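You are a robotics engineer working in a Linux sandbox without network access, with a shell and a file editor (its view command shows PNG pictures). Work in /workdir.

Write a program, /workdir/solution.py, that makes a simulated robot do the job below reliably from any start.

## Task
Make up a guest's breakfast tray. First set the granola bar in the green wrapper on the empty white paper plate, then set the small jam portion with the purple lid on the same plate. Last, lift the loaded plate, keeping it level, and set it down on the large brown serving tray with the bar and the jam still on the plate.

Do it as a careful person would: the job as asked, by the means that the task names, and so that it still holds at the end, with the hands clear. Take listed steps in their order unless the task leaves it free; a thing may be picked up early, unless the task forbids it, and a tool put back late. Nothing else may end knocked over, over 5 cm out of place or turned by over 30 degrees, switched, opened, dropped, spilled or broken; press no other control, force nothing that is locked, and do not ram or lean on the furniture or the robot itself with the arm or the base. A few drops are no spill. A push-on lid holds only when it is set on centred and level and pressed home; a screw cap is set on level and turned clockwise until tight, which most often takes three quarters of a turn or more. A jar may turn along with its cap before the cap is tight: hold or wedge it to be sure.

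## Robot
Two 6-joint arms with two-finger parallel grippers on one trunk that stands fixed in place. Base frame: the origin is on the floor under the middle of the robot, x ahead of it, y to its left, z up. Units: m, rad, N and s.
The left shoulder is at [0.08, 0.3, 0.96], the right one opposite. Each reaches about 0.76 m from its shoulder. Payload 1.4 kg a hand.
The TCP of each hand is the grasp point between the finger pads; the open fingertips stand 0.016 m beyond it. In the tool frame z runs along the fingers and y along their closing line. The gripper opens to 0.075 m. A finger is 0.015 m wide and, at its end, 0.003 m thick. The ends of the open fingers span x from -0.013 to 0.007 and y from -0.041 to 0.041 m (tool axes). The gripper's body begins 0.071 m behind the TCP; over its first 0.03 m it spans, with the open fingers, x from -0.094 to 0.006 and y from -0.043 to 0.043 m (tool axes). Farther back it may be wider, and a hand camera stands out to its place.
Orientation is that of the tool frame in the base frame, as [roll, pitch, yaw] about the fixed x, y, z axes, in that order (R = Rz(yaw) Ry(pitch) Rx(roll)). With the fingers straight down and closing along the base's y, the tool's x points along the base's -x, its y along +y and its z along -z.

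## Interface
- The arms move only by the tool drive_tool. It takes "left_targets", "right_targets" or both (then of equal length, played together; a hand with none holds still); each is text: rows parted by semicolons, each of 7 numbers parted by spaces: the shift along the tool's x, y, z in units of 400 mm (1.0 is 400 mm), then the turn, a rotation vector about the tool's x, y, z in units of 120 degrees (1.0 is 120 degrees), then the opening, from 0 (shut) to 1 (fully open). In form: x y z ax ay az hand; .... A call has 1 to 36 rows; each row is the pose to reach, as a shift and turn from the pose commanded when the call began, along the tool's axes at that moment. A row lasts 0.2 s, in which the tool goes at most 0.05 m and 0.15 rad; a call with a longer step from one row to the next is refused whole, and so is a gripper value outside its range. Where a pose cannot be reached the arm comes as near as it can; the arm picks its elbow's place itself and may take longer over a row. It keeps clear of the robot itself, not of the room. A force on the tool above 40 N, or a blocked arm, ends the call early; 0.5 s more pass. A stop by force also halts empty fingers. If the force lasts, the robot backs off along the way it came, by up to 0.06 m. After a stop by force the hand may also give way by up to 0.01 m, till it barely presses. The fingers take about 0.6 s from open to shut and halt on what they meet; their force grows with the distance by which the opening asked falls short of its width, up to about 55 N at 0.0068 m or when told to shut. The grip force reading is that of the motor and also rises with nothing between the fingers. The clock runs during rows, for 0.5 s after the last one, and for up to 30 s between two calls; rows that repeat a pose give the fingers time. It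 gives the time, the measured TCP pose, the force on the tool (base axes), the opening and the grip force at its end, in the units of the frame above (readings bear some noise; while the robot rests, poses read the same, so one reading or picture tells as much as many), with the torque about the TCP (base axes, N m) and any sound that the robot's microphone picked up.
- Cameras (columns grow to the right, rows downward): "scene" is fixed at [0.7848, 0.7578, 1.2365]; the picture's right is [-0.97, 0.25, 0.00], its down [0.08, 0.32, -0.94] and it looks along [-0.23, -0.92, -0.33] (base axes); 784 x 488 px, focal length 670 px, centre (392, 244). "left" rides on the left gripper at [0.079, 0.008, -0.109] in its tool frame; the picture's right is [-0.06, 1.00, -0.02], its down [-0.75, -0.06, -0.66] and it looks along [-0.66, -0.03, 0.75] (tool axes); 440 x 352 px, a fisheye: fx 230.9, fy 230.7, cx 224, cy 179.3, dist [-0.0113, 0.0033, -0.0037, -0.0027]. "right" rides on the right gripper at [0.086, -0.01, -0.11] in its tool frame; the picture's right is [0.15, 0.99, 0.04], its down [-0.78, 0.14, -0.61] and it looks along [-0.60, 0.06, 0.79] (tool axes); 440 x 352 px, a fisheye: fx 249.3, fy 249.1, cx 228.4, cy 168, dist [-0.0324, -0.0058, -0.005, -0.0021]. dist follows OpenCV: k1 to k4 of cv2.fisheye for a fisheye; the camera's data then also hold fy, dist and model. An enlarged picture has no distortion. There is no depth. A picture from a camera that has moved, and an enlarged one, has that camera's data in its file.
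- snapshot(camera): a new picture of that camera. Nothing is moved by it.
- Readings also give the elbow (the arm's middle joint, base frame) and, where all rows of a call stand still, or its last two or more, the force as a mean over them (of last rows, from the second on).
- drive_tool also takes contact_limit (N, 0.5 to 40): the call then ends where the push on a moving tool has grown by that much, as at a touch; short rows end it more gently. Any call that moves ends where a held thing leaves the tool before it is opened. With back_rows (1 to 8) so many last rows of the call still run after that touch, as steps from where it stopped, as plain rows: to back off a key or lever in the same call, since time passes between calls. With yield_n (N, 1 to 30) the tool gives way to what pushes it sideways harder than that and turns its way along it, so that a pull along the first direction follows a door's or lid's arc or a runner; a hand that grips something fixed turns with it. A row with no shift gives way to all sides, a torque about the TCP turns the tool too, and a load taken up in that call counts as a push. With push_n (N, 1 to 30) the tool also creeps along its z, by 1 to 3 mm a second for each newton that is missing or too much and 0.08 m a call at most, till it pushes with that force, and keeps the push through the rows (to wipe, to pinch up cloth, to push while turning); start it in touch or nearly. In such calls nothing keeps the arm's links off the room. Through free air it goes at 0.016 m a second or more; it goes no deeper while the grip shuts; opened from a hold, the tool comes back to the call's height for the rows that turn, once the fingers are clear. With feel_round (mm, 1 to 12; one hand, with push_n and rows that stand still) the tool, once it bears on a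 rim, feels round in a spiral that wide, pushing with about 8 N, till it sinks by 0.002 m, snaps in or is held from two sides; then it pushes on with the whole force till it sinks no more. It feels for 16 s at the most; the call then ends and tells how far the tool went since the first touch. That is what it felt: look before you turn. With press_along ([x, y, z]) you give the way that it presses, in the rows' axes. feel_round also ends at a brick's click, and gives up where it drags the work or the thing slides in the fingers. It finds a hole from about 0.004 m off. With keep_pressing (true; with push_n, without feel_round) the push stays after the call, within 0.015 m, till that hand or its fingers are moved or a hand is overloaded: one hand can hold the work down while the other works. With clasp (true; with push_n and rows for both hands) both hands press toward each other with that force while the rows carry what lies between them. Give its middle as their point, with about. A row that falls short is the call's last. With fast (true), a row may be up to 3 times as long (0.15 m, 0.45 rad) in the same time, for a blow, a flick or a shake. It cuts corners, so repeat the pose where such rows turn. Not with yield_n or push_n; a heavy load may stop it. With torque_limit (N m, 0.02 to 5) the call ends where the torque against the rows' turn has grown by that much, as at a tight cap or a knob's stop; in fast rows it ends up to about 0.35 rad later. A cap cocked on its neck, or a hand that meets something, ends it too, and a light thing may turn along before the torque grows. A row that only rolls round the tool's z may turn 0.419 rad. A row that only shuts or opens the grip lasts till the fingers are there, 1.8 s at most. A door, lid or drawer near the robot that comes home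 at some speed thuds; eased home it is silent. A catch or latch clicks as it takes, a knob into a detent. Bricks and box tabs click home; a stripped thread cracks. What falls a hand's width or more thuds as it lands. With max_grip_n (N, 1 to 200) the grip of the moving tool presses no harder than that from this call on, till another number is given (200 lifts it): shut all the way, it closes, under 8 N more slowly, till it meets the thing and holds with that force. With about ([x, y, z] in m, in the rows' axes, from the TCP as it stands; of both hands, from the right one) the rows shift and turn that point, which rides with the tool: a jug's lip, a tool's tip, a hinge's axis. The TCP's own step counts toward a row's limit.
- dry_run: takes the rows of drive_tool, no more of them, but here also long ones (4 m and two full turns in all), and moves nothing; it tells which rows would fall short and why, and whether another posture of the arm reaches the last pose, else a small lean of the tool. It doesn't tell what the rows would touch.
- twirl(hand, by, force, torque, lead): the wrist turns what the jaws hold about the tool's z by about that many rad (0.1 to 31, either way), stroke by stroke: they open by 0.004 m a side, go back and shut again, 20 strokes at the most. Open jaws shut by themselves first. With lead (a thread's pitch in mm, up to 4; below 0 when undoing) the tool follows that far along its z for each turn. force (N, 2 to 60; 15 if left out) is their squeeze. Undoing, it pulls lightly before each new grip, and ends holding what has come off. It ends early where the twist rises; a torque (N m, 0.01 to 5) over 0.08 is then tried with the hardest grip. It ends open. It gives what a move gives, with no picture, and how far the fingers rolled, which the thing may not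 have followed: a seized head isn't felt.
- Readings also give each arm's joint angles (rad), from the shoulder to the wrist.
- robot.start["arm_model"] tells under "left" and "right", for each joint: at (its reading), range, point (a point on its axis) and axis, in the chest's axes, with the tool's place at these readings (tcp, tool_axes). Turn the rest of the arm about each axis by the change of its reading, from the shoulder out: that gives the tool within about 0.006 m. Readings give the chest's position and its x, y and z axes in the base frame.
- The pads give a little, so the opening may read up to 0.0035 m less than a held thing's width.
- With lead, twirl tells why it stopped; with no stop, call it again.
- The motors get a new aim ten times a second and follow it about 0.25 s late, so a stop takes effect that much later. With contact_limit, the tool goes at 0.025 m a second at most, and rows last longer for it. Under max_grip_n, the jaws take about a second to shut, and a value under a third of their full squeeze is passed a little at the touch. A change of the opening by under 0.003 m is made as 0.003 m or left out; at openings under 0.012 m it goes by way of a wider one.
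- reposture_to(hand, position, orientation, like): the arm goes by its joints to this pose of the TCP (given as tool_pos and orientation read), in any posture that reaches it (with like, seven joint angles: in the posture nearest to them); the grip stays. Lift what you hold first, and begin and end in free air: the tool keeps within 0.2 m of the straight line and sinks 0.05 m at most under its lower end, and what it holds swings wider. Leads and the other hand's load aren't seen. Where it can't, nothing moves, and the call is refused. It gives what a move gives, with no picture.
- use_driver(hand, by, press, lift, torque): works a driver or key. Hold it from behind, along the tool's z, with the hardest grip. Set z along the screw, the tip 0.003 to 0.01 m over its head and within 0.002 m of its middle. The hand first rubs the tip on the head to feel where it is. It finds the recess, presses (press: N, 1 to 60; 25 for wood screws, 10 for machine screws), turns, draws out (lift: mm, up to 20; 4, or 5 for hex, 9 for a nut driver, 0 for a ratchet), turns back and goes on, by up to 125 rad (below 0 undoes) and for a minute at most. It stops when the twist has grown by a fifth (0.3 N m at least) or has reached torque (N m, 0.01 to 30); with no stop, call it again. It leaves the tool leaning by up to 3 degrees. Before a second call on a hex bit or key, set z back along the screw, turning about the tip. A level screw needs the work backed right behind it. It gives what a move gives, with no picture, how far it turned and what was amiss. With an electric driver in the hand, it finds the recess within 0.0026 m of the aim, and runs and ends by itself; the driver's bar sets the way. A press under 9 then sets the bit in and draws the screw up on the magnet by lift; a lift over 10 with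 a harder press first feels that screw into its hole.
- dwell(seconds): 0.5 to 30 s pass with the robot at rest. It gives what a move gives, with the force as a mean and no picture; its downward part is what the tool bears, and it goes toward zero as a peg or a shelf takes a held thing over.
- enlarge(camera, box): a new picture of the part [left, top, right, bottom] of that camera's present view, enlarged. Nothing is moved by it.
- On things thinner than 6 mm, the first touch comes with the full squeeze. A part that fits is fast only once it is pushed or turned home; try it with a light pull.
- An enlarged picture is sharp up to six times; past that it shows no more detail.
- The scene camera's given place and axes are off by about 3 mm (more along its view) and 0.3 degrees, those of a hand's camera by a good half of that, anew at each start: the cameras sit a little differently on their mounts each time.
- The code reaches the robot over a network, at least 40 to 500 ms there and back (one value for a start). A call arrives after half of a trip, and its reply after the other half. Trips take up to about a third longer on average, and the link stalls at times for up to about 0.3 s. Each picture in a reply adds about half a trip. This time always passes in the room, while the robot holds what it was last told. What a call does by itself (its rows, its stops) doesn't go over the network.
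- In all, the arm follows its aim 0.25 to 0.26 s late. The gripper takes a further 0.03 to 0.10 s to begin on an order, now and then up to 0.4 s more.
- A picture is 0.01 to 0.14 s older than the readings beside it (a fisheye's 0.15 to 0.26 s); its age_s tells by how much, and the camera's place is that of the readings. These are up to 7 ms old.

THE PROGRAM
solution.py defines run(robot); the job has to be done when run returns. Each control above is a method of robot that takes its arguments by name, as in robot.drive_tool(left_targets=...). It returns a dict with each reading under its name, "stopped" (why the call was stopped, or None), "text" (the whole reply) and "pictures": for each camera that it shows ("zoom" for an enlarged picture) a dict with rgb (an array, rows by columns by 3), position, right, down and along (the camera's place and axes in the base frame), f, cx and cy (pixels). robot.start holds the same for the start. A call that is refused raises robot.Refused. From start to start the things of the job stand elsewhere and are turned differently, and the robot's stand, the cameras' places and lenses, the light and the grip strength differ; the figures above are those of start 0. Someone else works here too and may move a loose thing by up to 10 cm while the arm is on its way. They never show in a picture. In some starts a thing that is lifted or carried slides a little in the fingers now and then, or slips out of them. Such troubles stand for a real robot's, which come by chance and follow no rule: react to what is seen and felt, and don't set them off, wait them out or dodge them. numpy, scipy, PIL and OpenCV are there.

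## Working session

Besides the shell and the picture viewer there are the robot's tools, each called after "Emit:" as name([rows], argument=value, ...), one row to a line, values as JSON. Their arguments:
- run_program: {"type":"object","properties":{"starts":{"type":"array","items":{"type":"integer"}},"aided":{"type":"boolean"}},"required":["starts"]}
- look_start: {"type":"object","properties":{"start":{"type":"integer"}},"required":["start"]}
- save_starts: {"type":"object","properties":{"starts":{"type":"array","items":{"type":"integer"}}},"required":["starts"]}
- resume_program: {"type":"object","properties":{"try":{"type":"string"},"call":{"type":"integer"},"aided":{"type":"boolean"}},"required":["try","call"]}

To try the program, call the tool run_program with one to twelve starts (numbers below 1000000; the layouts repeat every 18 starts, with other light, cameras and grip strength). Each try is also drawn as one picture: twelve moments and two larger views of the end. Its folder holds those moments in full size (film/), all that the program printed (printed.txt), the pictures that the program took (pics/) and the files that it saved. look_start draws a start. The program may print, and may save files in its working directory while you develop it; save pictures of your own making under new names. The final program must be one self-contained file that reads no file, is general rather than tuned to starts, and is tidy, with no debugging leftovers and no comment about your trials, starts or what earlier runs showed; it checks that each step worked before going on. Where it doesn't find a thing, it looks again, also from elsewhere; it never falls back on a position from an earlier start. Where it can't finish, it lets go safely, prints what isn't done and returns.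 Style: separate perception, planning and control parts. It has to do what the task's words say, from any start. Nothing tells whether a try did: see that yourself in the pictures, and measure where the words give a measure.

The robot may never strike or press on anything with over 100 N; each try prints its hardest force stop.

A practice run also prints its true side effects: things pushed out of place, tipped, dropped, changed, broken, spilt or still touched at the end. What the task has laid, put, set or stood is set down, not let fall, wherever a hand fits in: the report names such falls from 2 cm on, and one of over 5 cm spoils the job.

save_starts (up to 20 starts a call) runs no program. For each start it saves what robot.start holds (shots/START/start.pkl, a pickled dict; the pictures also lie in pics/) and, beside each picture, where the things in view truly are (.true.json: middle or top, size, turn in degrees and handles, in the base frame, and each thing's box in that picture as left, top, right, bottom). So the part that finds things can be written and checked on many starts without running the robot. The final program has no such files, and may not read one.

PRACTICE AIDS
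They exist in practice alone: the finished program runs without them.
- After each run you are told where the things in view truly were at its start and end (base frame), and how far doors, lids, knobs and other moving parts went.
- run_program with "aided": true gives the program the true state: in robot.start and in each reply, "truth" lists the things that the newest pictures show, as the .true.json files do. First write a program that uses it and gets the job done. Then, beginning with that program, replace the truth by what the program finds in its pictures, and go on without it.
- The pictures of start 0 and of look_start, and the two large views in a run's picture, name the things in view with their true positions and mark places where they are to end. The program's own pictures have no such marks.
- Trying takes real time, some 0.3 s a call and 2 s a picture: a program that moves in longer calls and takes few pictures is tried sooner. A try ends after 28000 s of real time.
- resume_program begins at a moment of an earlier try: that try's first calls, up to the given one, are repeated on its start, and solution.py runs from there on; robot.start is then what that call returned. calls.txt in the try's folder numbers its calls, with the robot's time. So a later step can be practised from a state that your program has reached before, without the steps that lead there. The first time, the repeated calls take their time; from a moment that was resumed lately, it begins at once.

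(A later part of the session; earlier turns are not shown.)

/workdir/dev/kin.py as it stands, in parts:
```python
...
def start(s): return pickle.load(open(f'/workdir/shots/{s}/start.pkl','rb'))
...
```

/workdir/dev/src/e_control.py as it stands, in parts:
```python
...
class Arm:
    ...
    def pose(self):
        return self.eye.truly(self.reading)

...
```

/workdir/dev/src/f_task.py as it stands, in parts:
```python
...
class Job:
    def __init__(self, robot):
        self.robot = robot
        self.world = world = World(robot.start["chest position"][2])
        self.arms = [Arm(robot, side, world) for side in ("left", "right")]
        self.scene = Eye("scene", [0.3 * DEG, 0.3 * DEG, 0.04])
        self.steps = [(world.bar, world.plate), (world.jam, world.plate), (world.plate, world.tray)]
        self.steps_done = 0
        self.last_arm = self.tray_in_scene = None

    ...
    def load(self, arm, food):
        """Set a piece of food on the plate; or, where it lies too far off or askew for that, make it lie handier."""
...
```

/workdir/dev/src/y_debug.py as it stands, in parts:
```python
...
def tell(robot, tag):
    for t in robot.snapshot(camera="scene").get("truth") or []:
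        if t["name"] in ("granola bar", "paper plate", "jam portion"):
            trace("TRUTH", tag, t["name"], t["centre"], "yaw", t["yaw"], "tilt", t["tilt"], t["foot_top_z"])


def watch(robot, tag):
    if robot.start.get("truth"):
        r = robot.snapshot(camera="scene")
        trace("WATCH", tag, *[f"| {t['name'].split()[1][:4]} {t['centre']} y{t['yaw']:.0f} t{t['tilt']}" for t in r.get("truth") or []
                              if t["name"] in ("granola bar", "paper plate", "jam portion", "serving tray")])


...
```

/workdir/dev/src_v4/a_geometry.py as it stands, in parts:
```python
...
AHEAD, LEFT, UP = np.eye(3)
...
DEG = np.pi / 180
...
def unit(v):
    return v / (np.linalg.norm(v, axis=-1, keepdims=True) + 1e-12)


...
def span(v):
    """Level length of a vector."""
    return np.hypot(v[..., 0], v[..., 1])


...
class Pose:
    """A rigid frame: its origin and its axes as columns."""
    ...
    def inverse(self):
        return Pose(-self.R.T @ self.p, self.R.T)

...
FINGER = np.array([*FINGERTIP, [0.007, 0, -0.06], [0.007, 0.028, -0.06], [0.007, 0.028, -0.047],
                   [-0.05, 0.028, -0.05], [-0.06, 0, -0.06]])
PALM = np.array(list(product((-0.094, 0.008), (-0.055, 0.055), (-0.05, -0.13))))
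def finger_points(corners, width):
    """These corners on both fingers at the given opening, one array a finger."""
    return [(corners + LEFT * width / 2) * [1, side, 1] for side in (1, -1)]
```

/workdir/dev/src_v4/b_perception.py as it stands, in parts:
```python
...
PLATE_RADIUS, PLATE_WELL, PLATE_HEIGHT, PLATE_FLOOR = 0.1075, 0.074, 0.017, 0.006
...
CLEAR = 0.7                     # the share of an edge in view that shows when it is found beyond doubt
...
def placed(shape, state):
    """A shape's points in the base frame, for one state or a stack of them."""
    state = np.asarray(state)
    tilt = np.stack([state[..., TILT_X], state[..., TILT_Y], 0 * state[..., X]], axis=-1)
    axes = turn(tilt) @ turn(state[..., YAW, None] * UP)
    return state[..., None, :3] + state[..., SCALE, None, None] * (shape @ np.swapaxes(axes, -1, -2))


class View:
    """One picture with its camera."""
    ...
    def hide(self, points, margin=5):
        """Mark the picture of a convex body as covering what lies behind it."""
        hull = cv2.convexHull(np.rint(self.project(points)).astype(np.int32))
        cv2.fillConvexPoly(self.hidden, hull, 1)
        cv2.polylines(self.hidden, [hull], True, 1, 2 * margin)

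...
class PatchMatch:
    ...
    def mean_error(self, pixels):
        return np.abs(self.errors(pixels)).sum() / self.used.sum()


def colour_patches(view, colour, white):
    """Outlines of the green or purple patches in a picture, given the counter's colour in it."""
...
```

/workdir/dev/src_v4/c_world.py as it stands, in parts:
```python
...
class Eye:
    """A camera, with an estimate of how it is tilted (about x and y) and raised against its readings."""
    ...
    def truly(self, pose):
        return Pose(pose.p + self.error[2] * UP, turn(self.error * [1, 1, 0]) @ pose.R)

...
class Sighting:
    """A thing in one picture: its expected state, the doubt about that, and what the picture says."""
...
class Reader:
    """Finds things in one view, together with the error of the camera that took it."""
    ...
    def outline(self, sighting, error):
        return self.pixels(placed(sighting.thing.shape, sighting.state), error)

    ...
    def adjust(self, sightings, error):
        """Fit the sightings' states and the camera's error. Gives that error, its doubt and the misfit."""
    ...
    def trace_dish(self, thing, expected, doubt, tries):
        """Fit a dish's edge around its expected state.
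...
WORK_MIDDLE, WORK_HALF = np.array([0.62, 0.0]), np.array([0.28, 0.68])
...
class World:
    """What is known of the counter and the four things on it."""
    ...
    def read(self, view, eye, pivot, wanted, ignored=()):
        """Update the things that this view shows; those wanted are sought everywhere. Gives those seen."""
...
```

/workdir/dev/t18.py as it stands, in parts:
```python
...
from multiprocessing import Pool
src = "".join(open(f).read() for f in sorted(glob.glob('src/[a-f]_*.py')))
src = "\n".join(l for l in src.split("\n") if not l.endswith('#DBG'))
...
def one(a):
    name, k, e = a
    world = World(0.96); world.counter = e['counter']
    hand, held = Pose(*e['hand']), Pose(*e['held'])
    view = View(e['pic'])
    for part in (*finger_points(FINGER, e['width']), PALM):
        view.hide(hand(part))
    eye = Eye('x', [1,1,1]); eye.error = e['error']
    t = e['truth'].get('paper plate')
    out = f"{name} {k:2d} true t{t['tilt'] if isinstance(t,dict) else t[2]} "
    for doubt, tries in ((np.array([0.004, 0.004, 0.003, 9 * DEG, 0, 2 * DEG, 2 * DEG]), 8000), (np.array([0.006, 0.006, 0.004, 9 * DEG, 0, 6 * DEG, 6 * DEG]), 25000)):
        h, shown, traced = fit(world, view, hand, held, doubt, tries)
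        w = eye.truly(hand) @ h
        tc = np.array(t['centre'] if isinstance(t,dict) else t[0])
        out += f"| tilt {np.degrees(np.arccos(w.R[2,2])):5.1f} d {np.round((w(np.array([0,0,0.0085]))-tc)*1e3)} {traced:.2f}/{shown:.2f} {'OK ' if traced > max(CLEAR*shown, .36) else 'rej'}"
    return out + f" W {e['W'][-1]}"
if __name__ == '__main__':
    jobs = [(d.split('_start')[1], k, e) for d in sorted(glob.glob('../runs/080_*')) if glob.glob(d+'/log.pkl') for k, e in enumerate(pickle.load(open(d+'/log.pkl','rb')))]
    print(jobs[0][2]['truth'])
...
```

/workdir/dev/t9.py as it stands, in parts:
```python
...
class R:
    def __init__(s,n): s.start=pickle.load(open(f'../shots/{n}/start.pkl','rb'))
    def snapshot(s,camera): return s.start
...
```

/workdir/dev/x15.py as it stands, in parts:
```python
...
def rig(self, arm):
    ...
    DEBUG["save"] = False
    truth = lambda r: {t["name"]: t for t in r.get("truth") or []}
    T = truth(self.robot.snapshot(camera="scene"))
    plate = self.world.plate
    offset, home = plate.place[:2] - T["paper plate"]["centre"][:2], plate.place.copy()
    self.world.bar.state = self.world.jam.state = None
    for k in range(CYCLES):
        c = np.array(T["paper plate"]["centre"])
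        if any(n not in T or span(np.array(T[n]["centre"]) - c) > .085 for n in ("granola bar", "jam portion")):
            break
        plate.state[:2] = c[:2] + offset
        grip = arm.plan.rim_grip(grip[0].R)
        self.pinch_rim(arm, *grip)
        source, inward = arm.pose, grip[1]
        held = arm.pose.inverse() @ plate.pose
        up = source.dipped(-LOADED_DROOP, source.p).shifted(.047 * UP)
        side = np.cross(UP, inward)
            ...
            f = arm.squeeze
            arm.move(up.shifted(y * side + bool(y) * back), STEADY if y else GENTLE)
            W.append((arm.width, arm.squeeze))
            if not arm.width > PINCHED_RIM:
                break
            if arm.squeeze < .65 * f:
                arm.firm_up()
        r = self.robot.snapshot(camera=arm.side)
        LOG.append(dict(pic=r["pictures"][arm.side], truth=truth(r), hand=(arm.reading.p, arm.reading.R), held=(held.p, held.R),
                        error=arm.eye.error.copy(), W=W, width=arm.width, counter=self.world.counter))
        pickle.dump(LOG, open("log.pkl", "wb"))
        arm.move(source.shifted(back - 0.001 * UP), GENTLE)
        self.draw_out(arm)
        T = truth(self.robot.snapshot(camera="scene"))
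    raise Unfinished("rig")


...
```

View /workdir/dev/m1.png

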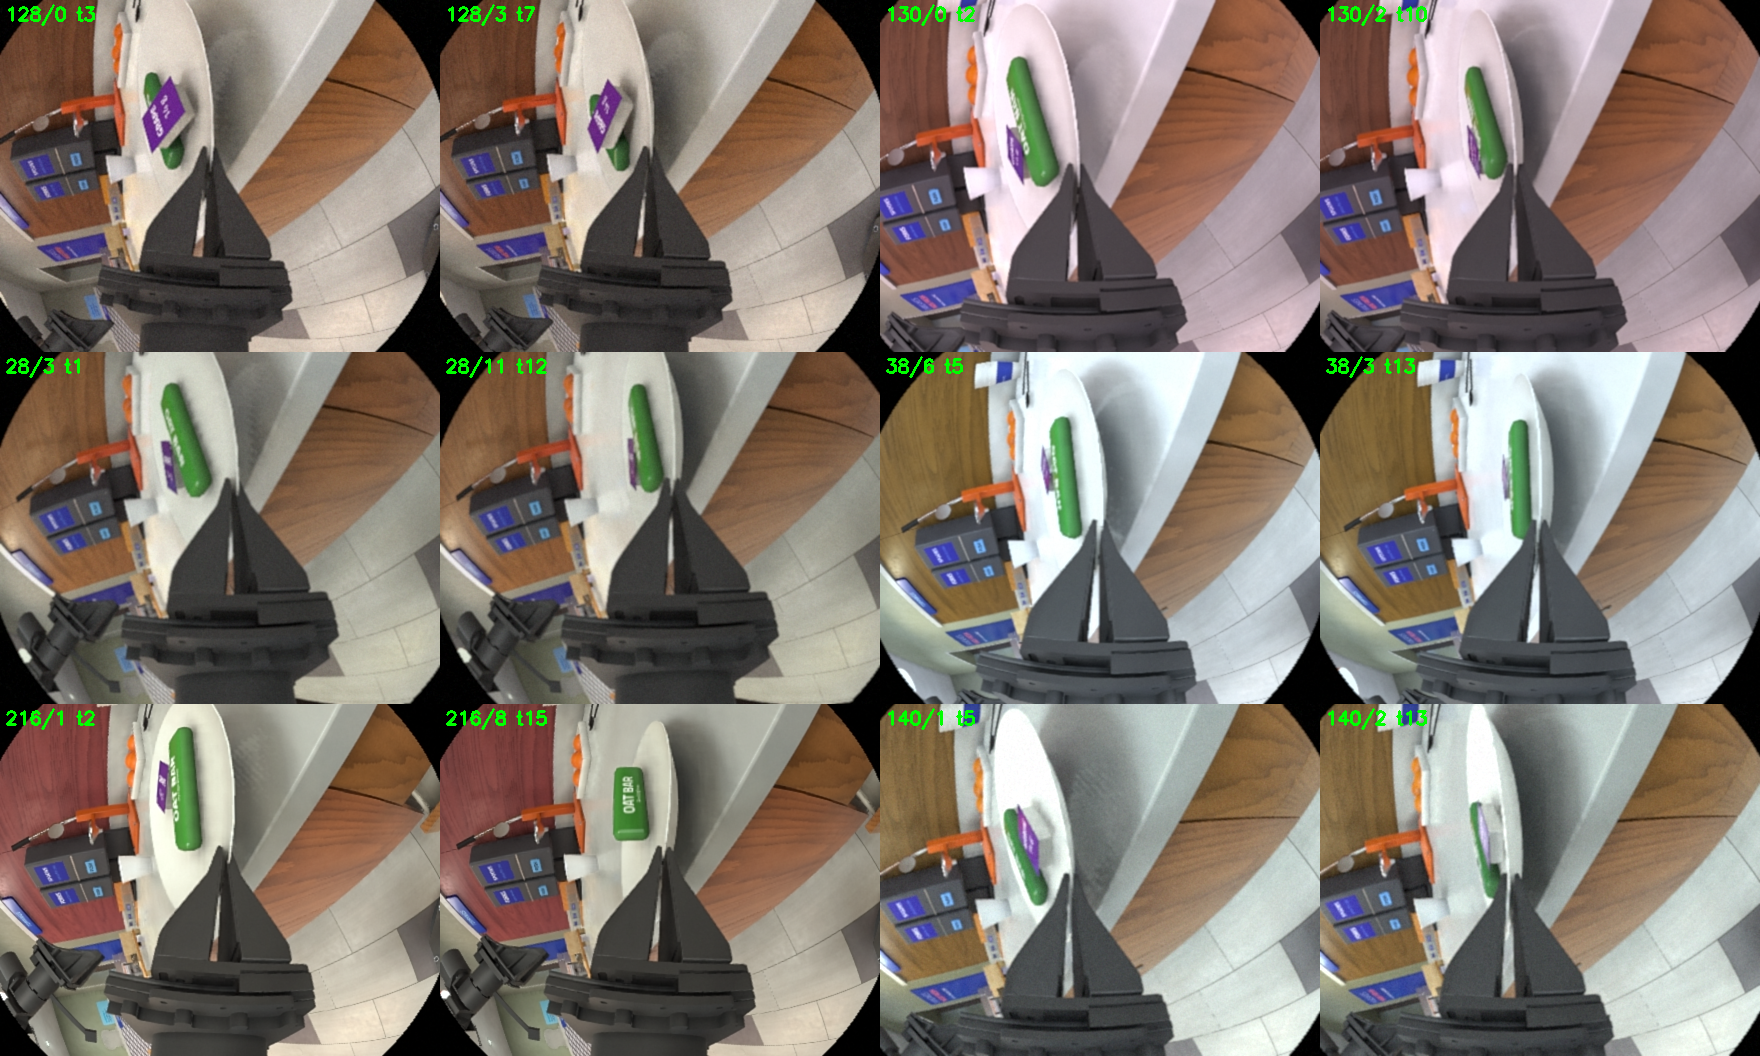

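```bash
cd /workdir/dev && cat > t19.py <<'EOF'
import sys, pickle, glob, numpy as np
from multiprocessing import Pool
src = "".join(open(f).read() for f in sorted(glob.glob('src/[a-f]_*.py')))
src = "\n".join(l for l in src.split("\n") if not l.endswith('#DBG'))
exec(src)
def fit(self, view, hand, held):
    closing = hand.R[:, 1] * np.sign(hand.R[2, 1])
    tilt = np.arccos(closing[2]) * unit(np.cross(UP, closing))
    pinch = replace(self.plate, state=np.array([*hand.p, 0, 1, *tilt[:2]]))
    in_pinch = pinch.pose.inverse() @ hand @ held
    reader = Reader(view, Eye("hand", [0.2 * DEG, 0.2 * DEG, 0.001]), hand.p, self.counter)
    pinch.shape = (in_pinch @ self.plate.pose.inverse())(placed(self.bar.shape, self.bar.state))
    loose = np.array([0.006, 0.006, 0.002, 9 * DEG, 0, 5 * DEG, 5 * DEG])
    misfit = off = -1
    for patch in colour_patches(view, "green", reader.white)[:1]:
        s = Sighting(pinch, pinch.state, loose, pinch.state, patch)
        error, _, misfit = reader.adjust([s], reader.error)
        off = patch.mean_error(reader.outline(s, error))
        pinch.state = s.state
    h1 = hand.inverse() @ pinch.pose @ in_pinch
    pinch.shape = in_pinch(self.plate.shape)
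    doubt = np.array([0.004, 0.004, 0.003, 9 * DEG, 0, 2 * DEG, 2 * DEG])
    sighting, _, shown, traced = reader.trace_dish(pinch, pinch.state, doubt, 8000)
    pinch.state = sighting.state
    return h1, misfit, off, hand.inverse() @ pinch.pose @ in_pinch, shown, traced
def one(a):
    name, k, e, prev = a
    world = World(0.96); world.counter = e['counter']
    hand, held = Pose(*e['hand']), Pose(*e['held'])
    view = View(e['pic'])
    for part in (*finger_points(FINGER, e['width']), PALM):
        view.hide(hand(part))
    eye = Eye('x', [1,1,1]); eye.error = e['error']
    t = e['truth'].get('paper plate'); b = prev['truth']['granola bar']
    rnd = np.random.default_rng(k)
    world.plate.state = np.array([0,0,0,0,1.,0,0])
    o = np.array(b['centre'])[:2]-prev['truth']['paper plate']['centre'][:2] + rnd.normal(size=2)*.0015
    world.bar.state = np.array([*o, PLATE_FLOOR, (b['yaw']+rnd.normal()*2)*DEG, 1,0,0])
    h1, misfit, off, h2, shown, traced = fit(world, view, hand, held)
    dz0 = e['counter'] - e['truth']['serving tray']['foot_top_z'][0] if 'serving tray' in e['truth'] else 0
    def show(h):
        w = eye.truly(hand) @ h
        f = unit(hand.R[:,2]*[1,1,0]); n = w.R[:,2]
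        return f"tilt {np.degrees(np.arccos(w.R[2,2])):5.1f} (p{np.degrees(n@f):5.1f} r{np.degrees(n@np.cross(UP,f)):5.1f}) d {str(np.round((w(np.array([0,0,0.0085]))-t['centre']-dz0*UP)*1e3).astype(int)):14s}"
    return f"{name} {k:2d} true t{t['tilt']:2d} | {show(h1)} m{misfit:5.1f} o{off:4.1f} | {show(h2)} {traced:.2f}/{shown:.2f} {'OK ' if traced > max(CLEAR*shown, .36) else 'rej'}"
if __name__ == '__main__':
    jobs = []
    for d in sorted(glob.glob('../runs/080_*')):
        L = pickle.load(open(d+'/log.pkl','rb'))
        jobs += [(d.split('_start')[1], k, e, L[max(k-1,0)]) for k, e in enumerate(L)]
    with Pool(2) as p:
        for l in p.imap(one, jobs): print(l)
EOF
OMP_NUM_THREADS=1 python3 t19.py
```

```text
128  0 true t 3 | tilt  11.1 (p 10.6 r -3.2) d [-13  44 -13]  m 44.7 o13.5 | tilt   3.1 (p -3.0 r  0.7) d [7 9 9]        0.23/0.65 rej
128  1 true t 4 | tilt  12.3 (p 11.0 r -5.4) d [-24  48 -15]  m 16.5 o 4.2 | tilt   6.7 (p -0.0 r  6.7) d [3 5 3]        0.24/0.60 rej
128  2 true t 6 | tilt  13.0 (p 11.5 r -5.7) d [-17  39 -17]  m 12.1 o 3.3 | tilt   5.6 (p  0.6 r  5.5) d [7 0 2]        0.29/0.58 rej
128  3 true t 7 | tilt  12.8 (p 12.0 r -4.1) d [-20  34 -16]  m 10.2 o 2.8 | tilt   6.2 (p  2.6 r  5.7) d [0 5 2]        0.25/0.60 rej
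128  4 true t 5 | tilt  11.8 (p 10.7 r -4.9) d [-14  30 -16]  m  9.1 o 2.9 | tilt   4.6 (p  1.4 r  4.4) d [ 3 -1  3]     0.31/0.58 rej
128  5 true t 6 | tilt  10.1 (p  9.9 r -2.0) d [ -7  24 -16]  m  6.8 o 2.6 | tilt   6.0 (p  1.6 r  5.8) d [5 2 2]        0.28/0.57 rej
128  6 true t 5 | tilt   9.3 (p  8.4 r -3.9) d [ -9  24 -14]  m  6.8 o 2.6 | tilt   4.4 (p  0.7 r  4.3) d [5 0 3]        0.32/0.60 rej
128  7 true t 4 | tilt   7.6 (p  7.0 r -2.9) d [ -3  20 -12]  m  6.3 o 2.9 | tilt   3.0 (p  0.9 r  2.9) d [7 2 2]        0.32/0.62 rej
128  8 true t 3 | tilt   6.9 (p  6.4 r -2.5) d [ -1  18 -11]  m  6.3 o 2.9 | tilt   2.2 (p -2.2 r  0.1) d [8 2 9]        0.29/0.62 rej
128  9 true t 3 | tilt   8.8 (p  8.5 r -1.9) d [ -3  17 -12]  m  7.0 o 3.0 | tilt   2.8 (p  1.5 r  2.4) d [6 0 3]        0.28/0.58 rej
128 10 true t 3 | tilt  10.1 (p  9.9 r -1.7) d [ -4  19 -14]  m  6.3 o 2.5 | tilt   2.3 (p -1.8 r -1.4) d [ 3  3 12]     0.30/0.60 rej
128 11 true t 3 | tilt   8.9 (p  8.5 r -2.4) d [ -2  20 -14]  m  6.5 o 2.7 | tilt   2.1 (p -2.0 r -0.3) d [ 6  1 10]     0.30/0.60 rej
128 12 true t 3 | tilt   8.5 (p  8.1 r -2.3) d [  0  17 -13]  m  6.2 o 2.7 | tilt   2.3 (p -2.2 r -0.8) d [ 7  1 11]     0.30/0.60 rej
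128 13 true t 3 | tilt   7.9 (p  7.4 r -2.7) d [ -2  21 -11]  m  5.9 o 2.5 | tilt   2.2 (p -2.2 r -0.0) d [ 8  1 10]     0.30/0.63 rej
130  0 true t 2 | tilt   1.0 (p -1.0 r  0.2) d [7 7 1]        m  0.7 o 0.4 | tilt   4.7 (p -2.8 r  3.8) d [11 -3  8]     0.33/0.62 rej
130  1 true t 3 | tilt   3.5 (p  1.7 r  3.1) d [11  8  0]     m  1.2 o 0.4 | tilt   5.7 (p -2.8 r  4.9) d [14 -5  9]     0.32/0.60 rej
130  2 true t10 | tilt   7.4 (p  6.3 r  3.8) d [-3  9  4]     m  3.7 o 1.3 | tilt   9.4 (p  7.6 r  5.5) d [-2  5  2]     0.36/0.67 rej
130  3 true t 3 | tilt   2.5 (p  0.5 r  2.4) d [ 3 16  0]     m  1.3 o 0.5 | tilt   7.4 (p -5.4 r  5.0) d [10 -6 14]     0.33/0.62 rej
130  4 true t 4 | tilt   3.0 (p  1.8 r  2.4) d [ 8 11  1]     m  1.7 o 0.5 | tilt   6.3 (p -3.3 r  5.3) d [12 -5 11]     0.29/0.58 rej
130  5 true t 3 | tilt   2.2 (p  0.3 r  2.2) d [ 9 13  0]     m  2.0 o 0.4 | tilt   2.8 (p -0.3 r  2.8) d [9 7 1]        0.39/0.72 rej
130  6 true t 4 | tilt   3.8 (p  2.2 r  3.1) d [11  8  0]     m  3.4 o 0.4 | tilt   6.7 (p -5.7 r  3.5) d [13 -1 15]     0.28/0.67 rej
130  7 true t 2 | tilt   1.4 (p  0.9 r  1.0) d [9 8 1]        m  0.8 o 0.2 | tilt   5.9 (p -3.1 r  4.9) d [12 -7  9]     0.30/0.62 rej
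130  8 true t 2 | tilt   1.0 (p  0.4 r  0.9) d [11 11  0]     m  1.2 o 0.3 | tilt   6.5 (p -3.0 r  5.7) d [14 -7  6]     0.33/0.60 rej
130  9 true t 2 | tilt   1.7 (p  0.8 r  1.5) d [11 10 -1]     m  1.6 o 0.3 | tilt   1.6 (p  0.2 r  1.6) d [10  6  1]     0.38/0.72 rej
130 10 true t 7 | tilt   6.8 (p  6.8 r  1.0) d [8 9 1]        m  2.2 o 0.3 | tilt   6.6 (p  6.4 r  1.6) d [8 6 1]        0.41/0.68 rej
130 11 true t 1 | tilt   1.6 (p  1.0 r  1.3) d [8 6 0]        m  0.6 o 0.2 | tilt   1.5 (p  0.2 r  1.5) d [7 5 2]        0.39/0.68 rej
130 12 true t 5 | tilt   5.2 (p  4.9 r  1.6) d [7 5 1]        m  1.4 o 0.3 | tilt   4.7 (p  4.5 r  1.6) d [6 6 1]        0.43/0.72 rej
130 13 true t 5 | tilt   5.5 (p  5.2 r  1.8) d [ 4 11  1]     m  1.5 o 0.4 | tilt   4.2 (p -4.2 r  0.5) d [ 7 -4 20]     0.26/0.60 rej
137  0 true t 8 | tilt   7.3 (p  7.3 r -0.3) d [ 2 -1  3]     m  2.9 o 0.4 | tilt   6.6 (p  6.4 r  1.3) d [ 1 -6  2]     0.26/0.57 rej
137  1 true t 2 | tilt   1.3 (p  1.1 r  0.7) d [ 4 -3  1]     m  0.4 o 0.2 | tilt   2.2 (p  0.8 r  2.0) d [ 4 -2  2]     0.37/0.58 rej
137  2 true t 3 | tilt   2.5 (p  2.4 r -0.3) d [4 0 2]        m  0.4 o 0.2 | tilt   3.2 (p  2.7 r  1.8) d [ 5 -1  2]     0.36/0.60 rej
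137  3 true t 9 | tilt   7.3 (p  7.1 r -1.4) d [3 2 2]        m  3.2 o 0.5 | tilt   6.6 (p  6.6 r  0.5) d [ 1 -8  0]     0.35/0.63 rej
137  4 true t 2 | tilt   2.5 (p  2.2 r  1.3) d [ 5 -4  1]     m  1.5 o 0.3 | tilt   1.7 (p  0.9 r  1.5) d [ 5 -1  2]     0.36/0.58 rej
137  5 true t11 | tilt  10.5 (p 10.1 r -2.6) d [3 3 3]        m  4.2 o 0.6 | tilt   9.5 (p  9.4 r -0.3) d [ 0 -5  0]     0.27/0.62 rej
137  6 true t 2 | tilt   1.4 (p  1.3 r  0.6) d [ 2 -5  0]     m  0.9 o 0.3 | tilt   1.7 (p  0.9 r  1.4) d [ 2 -2  2]     0.45/0.58 OK 
137  7 true t 2 | tilt   2.1 (p  2.1 r -0.0) d [ 4 -2  1]     m  0.5 o 0.2 | tilt   2.1 (p  1.8 r  1.2) d [ 4 -1  2]     0.39/0.58 rej
137  8 true t 7 | tilt   5.9 (p  5.1 r -2.8) d [2 2 4]        m  1.3 o 0.3 | tilt   5.5 (p  5.5 r -0.2) d [ 0 -4  1]     0.46/0.60 OK 
137  9 true t 1 | tilt   1.0 (p  0.6 r -0.8) d [ 4 -2  3]     m  0.1 o 0.2 | tilt   1.3 (p  0.6 r  1.2) d [ 3 -3  2]     0.40/0.60 rej
137 10 true t 2 | tilt   1.1 (p  1.0 r -0.5) d [5 1 1]        m  0.4 o 0.2 | tilt   1.5 (p  0.7 r  1.4) d [ 5 -1  1]     0.42/0.60 rej
137 11 true t 2 | tilt   1.9 (p  1.4 r  1.2) d [ 6 -5  1]     m  1.2 o 0.3 | tilt   1.6 (p  0.8 r  1.4) d [ 5 -1  2]     0.44/0.62 OK 
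137 12 true t 2 | tilt   1.9 (p  1.9 r -0.2) d [ 5 -2  1]     m  0.9 o 0.3 | tilt   1.8 (p  1.4 r  1.1) d [ 4 -1  1]     0.45/0.62 OK 
137 13 true t 9 | tilt   8.7 (p  8.5 r -1.9) d [2 2 2]        m  4.2 o 0.5 | tilt   7.4 (p  7.4 r -0.6) d [ 0 -1  1]     0.37/0.55 rej
140  0 true t 4 | tilt   2.2 (p -0.1 r  2.2) d [-1  5  1]     m  0.2 o 0.3 | tilt   3.8 (p  0.5 r  3.8) d [-1  5  2]     0.54/0.63 OK 
140  1 true t 5 | tilt   3.6 (p -1.0 r  3.5) d [-6  9  0]     m  1.0 o 0.5 | tilt   5.7 (p -0.3 r  5.7) d [-4  4  2]     0.59/0.70 OK 
140  2 true t13 | tilt   9.8 (p  9.5 r  2.1) d [-6  8  3]     m  3.5 o 1.3 | tilt  11.9 (p 10.3 r  5.6) d [-4 -1  1]     0.39/0.55 OK 
140  3 true t12 | tilt   8.7 (p  8.3 r  2.6) d [-8 13  1]     m  2.3 o 0.9 | tilt  11.2 (p  8.8 r  6.7) d [-6  1  1]     0.38/0.52 OK 
140  4 true t 4 | tilt   1.6 (p -0.4 r  1.6) d [-2  4 -1]     m  0.2 o 0.4 | tilt   4.7 (p -0.6 r  4.6) d [-1  5  2]     0.59/0.70 OK 
140  5 true t 4 | tilt   0.8 (p -0.7 r  0.3) d [-5  9  1]     m  0.5 o 0.5 | tilt   5.0 (p -0.6 r  5.0) d [-2  5  2]     0.61/0.70 OK 
140  6 true t 6 | tilt   4.6 (p  2.4 r  3.9) d [-6  8  2]     m  0.9 o 0.6 | tilt   6.9 (p  2.3 r  6.4) d [-6  6  3]     0.46/0.62 OK 
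140  7 true t12 | tilt   9.1 (p  8.0 r  4.4) d [-10   5   5]  m  2.2 o 0.7 | tilt  11.0 (p  9.1 r  6.1) d [-10  -1   4]  0.31/0.52 rej
140  8 true t 4 | tilt   1.2 (p -0.1 r  1.2) d [-4  5  0]     m  0.3 o 0.4 | tilt   4.4 (p -0.0 r  4.4) d [-2  4  2]     0.48/0.70 rej
140  9 true t 5 | tilt   0.9 (p -0.3 r  0.9) d [-5  7  0]     m  0.4 o 0.5 | tilt   5.4 (p -0.4 r  5.4) d [-3  5  2]     0.58/0.70 OK 
140 10 true t 4 | tilt   2.5 (p -1.3 r  2.2) d [-4 10  2]     m  0.6 o 0.4 | tilt   4.8 (p -0.6 r  4.7) d [-2  4  2]     0.42/0.63 rej
140 11 true t 3 | tilt   1.7 (p  0.1 r  1.7) d [-1  4  1]     m  0.2 o 0.3 | tilt   3.7 (p  0.1 r  3.7) d [0 5 2]        0.50/0.65 OK 
140 12 true t 3 | tilt   1.7 (p  0.7 r  1.6) d [0 2 0]        m  0.2 o 0.3 | tilt   2.7 (p -0.0 r  2.7) d [0 5 2]        0.53/0.68 OK 
140 13 true t 7 | tilt   5.1 (p  5.1 r -0.8) d [-16  39  -4]  m  4.5 o 2.4 | tilt   7.5 (p  1.6 r  7.3) d [-7  7  3]     0.30/0.55 rej
216  0 true t 3 | tilt   4.0 (p -1.2 r -3.8) d [2 4 1]        m  1.6 o 0.5 | tilt   2.9 (p  0.3 r -2.8) d [3 3 0]        0.53/0.57 OK 
216  1 true t 2 | tilt   2.7 (p -0.6 r -2.6) d [3 3 1]        m  1.0 o 0.4 | tilt   2.1 (p  0.5 r -2.0) d [3 3 0]        0.55/0.58 OK 
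216  2 true t12 | tilt   9.3 (p  8.9 r -2.6) d [1 7 2]        m  3.6 o 0.6 | tilt  10.5 (p 10.3 r -1.2) d [-1  5  0]     0.56/0.62 OK 
216  3 true t 5 | tilt   5.5 (p  2.4 r -5.0) d [-2  4  3]     m  1.4 o 0.4 | tilt   5.0 (p  3.9 r -3.2) d [2 2 1]        0.55/0.60 OK 
216  4 true t 3 | tilt   5.3 (p -1.1 r -5.1) d [3 1 2]        m  2.3 o 0.6 | tilt   3.0 (p  0.9 r -2.9) d [3 3 0]        0.55/0.58 OK 
216  5 true t 5 | tilt   5.5 (p  2.1 r -5.0) d [2 6 2]        m  1.7 o 0.4 | tilt   5.0 (p  3.2 r -3.8) d [3 3 1]        0.58/0.63 OK 
216  6 true t13 | tilt  11.7 (p 11.3 r -2.6) d [1 4 2]        m  4.7 o 0.5 | tilt  11.8 (p 11.5 r -2.0) d [-1  5  1]     0.53/0.60 OK 
216  7 true t 2 | tilt   7.9 (p -7.1 r  3.3) d [14  0 15]     m 19.9 o 4.9 | tilt   6.8 (p -6.4 r  2.2) d [14  0 13]     0.23/0.58 rej
216  8 true t15 | tilt  10.9 (p  6.5 r -8.7) d [-5  4 16]     m 13.2 o 3.7 | tilt  12.9 (p 12.4 r -3.4) d [-4  1  2]     0.34/0.63 rej
216  9 true t 5 | tilt   5.9 (p -4.8 r -3.3) d [-6 18  7]     m 18.5 o 5.1 | tilt   4.8 (p -0.2 r  4.8) d [6 4 0]        0.39/0.58 rej
216 10 true t12 | tilt   4.4 (p  4.2 r -1.3) d [ 6  8 10]     m 11.6 o 3.2 | tilt  10.1 (p  9.6 r  2.8) d [ 6  1 -2]     0.34/0.55 rej
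216 11 true t14 | tilt   6.3 (p  6.3 r  0.3) d [-1  7 11]     m  9.1 o 2.6 | tilt  12.4 (p 11.6 r  4.0) d [-1 -1  1]     0.32/0.50 rej
216 12 true t14 | tilt   6.0 (p  6.0 r  0.3) d [-1  7 10]     m  9.7 o 2.7 | tilt   1.4 (p -1.3 r -0.5) d [ 5  3 29]     0.29/0.58 rej
216 13 true t 5 | tilt   4.2 (p -4.2 r -0.4) d [-2 12  7]     m  9.7 o 3.1 | tilt   5.2 (p -5.2 r  0.6) d [ 2  9 11]     0.33/0.63 rej
28  0 true t 3 | tilt   1.5 (p  0.6 r  1.4) d [ 3 -2  3]     m  0.9 o 0.3 | tilt   5.3 (p -2.3 r  4.7) d [  6 -11  10]  0.25/0.48 rej
28  1 true t 5 | tilt   4.4 (p  4.0 r  1.9) d [5 0 2]        m  2.2 o 0.4 | tilt   4.3 (p  3.7 r  2.1) d [ 3 -1  2]     0.41/0.50 OK 
28  2 true t 2 | tilt   1.7 (p  1.3 r  1.1) d [3 1 2]        m  0.8 o 0.3 | tilt   4.7 (p -2.7 r  3.9) d [  6 -12  10]  0.27/0.50 rej
28  3 true t 1 | tilt   0.6 (p -0.1 r -0.6) d [-1  3  2]     m  0.9 o 0.4 | tilt   4.3 (p -2.5 r  3.5) d [  4 -11   9]  0.27/0.48 rej
28  4 true t 1 | tilt   0.8 (p -0.1 r -0.8) d [ 4 -1  2]     m  0.9 o 0.4 | tilt   4.2 (p -2.7 r  3.2) d [  6 -11   8]  0.26/0.48 rej
28  5 true t 2 | tilt   1.7 (p  1.7 r  0.2) d [4 2 2]        m  0.8 o 0.3 | tilt   4.1 (p -3.0 r  2.8) d [  7 -11  11]  0.28/0.48 rej
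28  6 true t 1 | tilt   2.8 (p  1.6 r  2.3) d [4 0 0]        m  0.5 o 0.2 | tilt   4.4 (p -2.9 r  3.3) d [  7 -11   9]  0.25/0.50 rej
28  7 true t 1 | tilt   0.1 (p  0.1 r -0.0) d [3 0 1]        m  0.4 o 0.3 | tilt   3.0 (p -3.0 r -0.6) d [ 4 -2  9]     0.26/0.52 rej
28  8 true t 1 | tilt   0.5 (p  0.1 r  0.5) d [6 3 1]        m  0.7 o 0.3 | tilt   4.2 (p -3.2 r  2.8) d [ 8 -8  7]     0.25/0.50 rej
28  9 true t 1 | tilt   1.2 (p  0.4 r  1.2) d [5 1 1]        m  0.4 o 0.2 | tilt   4.2 (p -3.0 r  2.9) d [ 8 -9  8]     0.28/0.50 rej
28 10 true t 2 | tilt   2.2 (p  2.2 r  0.4) d [ 3 -1  2]     m  0.7 o 0.3 | tilt   2.1 (p  2.0 r  0.6) d [ 2 -2  2]     0.41/0.52 OK 
28 11 true t12 | tilt   9.8 (p  9.7 r -0.3) d [-4 -7  5]     m  2.6 o 0.5 | tilt  11.2 (p 11.1 r  0.9) d [-4 -7  4]     0.28/0.48 rej
28 12 true t 6 | tilt   5.8 (p  5.8 r -0.1) d [ 3 -4  3]     m  1.5 o 0.4 | tilt   5.8 (p  5.7 r  1.0) d [ 2 -2  3]     0.38/0.50 OK 
28 13 true t 1 | tilt   2.1 (p -0.6 r -2.0) d [0 3 2]        m  1.6 o 0.5 | tilt   3.5 (p -2.4 r  2.5) d [  4 -11   8]  0.27/0.50 rej
38  0 true t 6 | tilt   3.4 (p  2.3 r -2.5) d [ 2 -7  2]     m  0.9 o 0.5 | tilt   2.4 (p -1.3 r -2.0) d [  5 -15  12]  0.30/0.75 rej
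38  1 true t 6 | tilt   3.5 (p  2.7 r -2.2) d [  4 -11   2]  m  0.9 o 0.4 | tilt   2.9 (p -1.0 r -2.8) d [  7 -14  14]  0.31/0.75 rej
38  2 true t10 | tilt   6.5 (p  6.3 r -1.2) d [ 2 -5  3]     m  1.4 o 0.5 | tilt   3.5 (p -1.9 r -3.0) d [  4 -11  21]  0.36/0.52 rej
38  3 true t13 | tilt   9.3 (p  8.7 r -3.0) d [-3 -1  6]     m  2.5 o 0.6 | tilt   2.1 (p  0.0 r -2.1) d [  6 -19  27]  0.27/0.73 rej
38  4 true t13 | tilt   9.1 (p  8.9 r -1.9) d [ 1 -7  4]     m  2.3 o 0.5 | tilt   5.3 (p -0.1 r -5.3) d [ 5 -3 27]     0.30/0.50 rej
38  5 true t 9 | tilt   5.4 (p  5.2 r -1.2) d [ 3 -5  2]     m  1.1 o 0.5 | tilt   3.1 (p -1.8 r -2.5) d [ 5 -9 18]     0.32/0.68 rej
38  6 true t 5 | tilt   3.1 (p  3.0 r  0.5) d [ 3 -7  2]     m  0.6 o 0.5 | tilt   2.9 (p -1.8 r -2.2) d [ 2 -7 13]     0.35/0.72 rej
38  7 true t13 | tilt   9.2 (p  9.0 r -1.4) d [ 0 -3  5]     m  2.7 o 0.7 | tilt   3.1 (p -1.4 r -2.8) d [  3 -15  26]  0.33/0.62 rej
38  8 true t 8 | tilt   6.0 (p  6.0 r  0.3) d [ 4 -4  2]     m  1.3 o 0.5 | tilt   3.0 (p -2.1 r -2.2) d [ 5 -9 19]     0.32/0.73 rej
38  9 true t 8 | tilt   5.8 (p  5.8 r  0.2) d [ 4 -5  2]     m  1.1 o 0.5 | tilt   3.6 (p -2.0 r -2.9) d [ 4 -8 18]     0.37/0.70 rej
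38 10 true t 8 | tilt   6.0 (p  6.0 r  0.2) d [ 4 -6  2]     m  1.1 o 0.5 | tilt   3.4 (p -2.0 r -2.8) d [ 4 -8 18]     0.35/0.70 rej
38 11 true t13 | tilt   9.9 (p  9.8 r -0.2) d [-3 -2  5]     m  3.1 o 0.6 | tilt   2.2 (p  0.2 r -2.2) d [  4 -12  27]  0.30/0.68 rej
38 12 true t12 | tilt  10.4 (p 10.2 r -1.6) d [ 2 -7  3]     m  2.7 o 0.5 | tilt   8.9 (p  6.1 r -6.5) d [ 6 -5 17]     0.18/0.70 rej
38 13 true t13 | tilt  10.4 (p 10.2 r -1.6) d [-1 -2  2]     m  2.7 o 0.4 | tilt  10.6 (p 10.4 r  1.1) d [ 0 -7  1]     0.19/0.65 rej
40  0 true t 5 | tilt   3.2 (p -0.1 r  3.2) d [3 8 2]        m  0.5 o 0.4 | tilt   5.2 (p  1.4 r  5.0) d [3 8 1]        0.58/0.65 OK 
40  1 true t 7 | tilt   5.4 (p  1.4 r  5.2) d [-4 12  3]     m  2.2 o 0.9 | tilt   6.8 (p  3.7 r  5.8) d [-1  8  2]     0.62/0.72 OK 
40  2 true t11 | tilt   6.9 (p  6.4 r  2.6) d [-6 15  4]     m  1.7 o 0.7 | tilt  10.1 (p  8.3 r  5.7) d [-5  9  2]     0.52/0.62 OK 
40  3 true t 6 | tilt   4.0 (p  2.9 r  2.6) d [-4 14  3]     m  0.8 o 0.4 | tilt   6.5 (p  4.0 r  5.0) d [0 8 3]        0.57/0.63 OK 
40  4 true t 4 | tilt   2.4 (p  0.6 r  2.3) d [ 0 10  2]     m  0.4 o 0.4 | tilt   4.1 (p  1.8 r  3.7) d [2 8 2]        0.58/0.67 OK 
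40  5 true t 9 | tilt   7.3 (p  6.7 r  2.8) d [-3 10  4]     m  1.2 o 0.4 | tilt   9.1 (p  8.1 r  4.2) d [-3  8  3]     0.56/0.65 OK 
40  6 true t 5 | tilt   5.4 (p  3.3 r  4.3) d [-4 10  2]     m  1.2 o 0.6 | tilt   5.6 (p  4.4 r  3.6) d [-1  8  3]     0.55/0.63 OK 
40  7 true t 3 | tilt   3.2 (p  1.3 r  2.9) d [ 2 11  1]     m  0.5 o 0.5 | tilt   3.4 (p  1.7 r  2.9) d [3 9 2]        0.57/0.65 OK 
40  8 true t 4 | tilt   3.5 (p  2.4 r  2.6) d [ 1 11  2]     m  1.1 o 0.8 | tilt   4.5 (p  3.1 r  3.3) d [3 8 1]        0.56/0.63 OK 
40  9 true t 9 | tilt   8.1 (p  7.6 r  2.6) d [-3  7  3]     m  1.4 o 0.4 | tilt   9.2 (p  8.6 r  3.0) d [-3  8  2]     0.53/0.65 OK 
40 10 true t 6 | tilt   6.8 (p  5.9 r  3.5) d [0 9 1]        m  1.8 o 0.7 | tilt   6.7 (p  6.1 r  2.7) d [1 8 2]        0.56/0.63 OK 
40 11 true t11 | tilt   9.9 (p  8.8 r  4.3) d [3 7 2]        m  2.6 o 0.4 | tilt  10.2 (p  8.6 r  5.3) d [2 6 2]        0.44/0.55 OK 
40 12 true t 8 | tilt   6.5 (p  6.1 r  2.3) d [-4 10  2]     m  1.1 o 0.5 | tilt   8.4 (p  7.0 r  4.5) d [-2  7  2]     0.57/0.70 OK 
40 13 true t 4 | tilt   2.1 (p  2.0 r  0.6) d [-1 18  0]     m  0.6 o 0.4 | tilt   4.0 (p  1.9 r  3.5) d [3 8 1]        0.56/0.65 OK 
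```

```bash
cd /workdir/dev && cat > t20.py <<'EOF'
import sys, pickle, glob, json, numpy as np
from multiprocessing import Pool
src = "".join(open(f).read() for f in sorted(glob.glob('src/[a-f]_*.py')))
src = "\n".join(l for l in src.split("\n") if not l.endswith('#DBG'))
exec(src)
def one(d):
    s=pickle.load(open(d+'/start.pkl','rb'))
    T=json.load(open(glob.glob(d+'/pics/*scene*.true.json')[0])); T=T if isinstance(T,list) else T.get('things',T)
    T={t['name']:t for t in T}
    z=(T.get('paper plate') or T['serving tray'])['foot_top_z'][0]
    view=View(s['pictures']['scene']); out=[]
    for dz,drop in ((0.04,.1),(0.012,.095)):
        w=World(s['chest position'][2]); w.counter=s['chest position'][2]-drop; eye=Eye('scene',[.3*DEG,.3*DEG,dz])
        w.read(view,eye,np.array([*WORK_MIDDLE,w.counter]),[w.plate,w.tray])
        errs=[np.nan if t.state is None or n not in T else span(t.place-np.array(T[n]['centre']))*1e3 for t,n in ((w.plate,'paper plate'),(w.tray,'serving tray'),(w.bar,'granola bar'),(w.jam,'jam portion'))]
        out.append([(w.counter-eye.error[2]-z)*1e3,*errs])
    return int(d.split('/')[-1]),np.array(out)
if __name__ == '__main__':
    with Pool(2) as p: R=p.map(one,sorted(glob.glob('../shots/*'),key=lambda s:int(s.split('/')[-1])))
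    np.set_printoptions(precision=0,suppress=True,linewidth=200)
    for k,o in R:
        if np.abs(o[:,0]).max()>12 or np.nanmax(o[:,1:])>40: print(k,o.ravel())
    A=np.array([o for _,o in R]); np.set_printoptions(precision=1)
    print('rms z',np.sqrt((A[:,:,0]**2).mean(0)),'max',np.abs(A[:,:,0]).max(0)); print('missing',np.isnan(A).sum(0)); print('wrong',(A[:,:,1:]>60).sum(0))
EOF
OMP_NUM_THREADS=1 timeout 570 python3 t20.py
```

```text
1 [15. 22. 16. 19. 21.  4.  9.  9. 16. 12.]
5 [-13.   7.  13.   8.   9. -10.   2.  12.   4.   5.]
14 [12.  7. 11.  4.  8. 11.  4.  9.  1.  5.]
22 [16. 14. 19. 14. 18. 12.  7. 14.  6. 10.]
39 [15. 16. 12. 11. 10. 11. 10.  4.  6.  6.]
74 [19. 24. 31. 20. 24. 17. 20. 28. 15. 19.]
85 [13. 16. 20. 17. 22. 11. 12. 16. 12. 18.]
108 [13. 32. 43. 32. 34. 10. 25. 36. 24. 26.]
112 [13. 18. 16.  9. 17. 11. 14. 13.  4. 12.]
rms z [6.3 5.6] max [18.7 17.3]
missing [[ 0  0  0  0 11]
 [ 0  0  1  1 12]]
wrong [[0 0 0 0]
 [0 0 0 0]]
```

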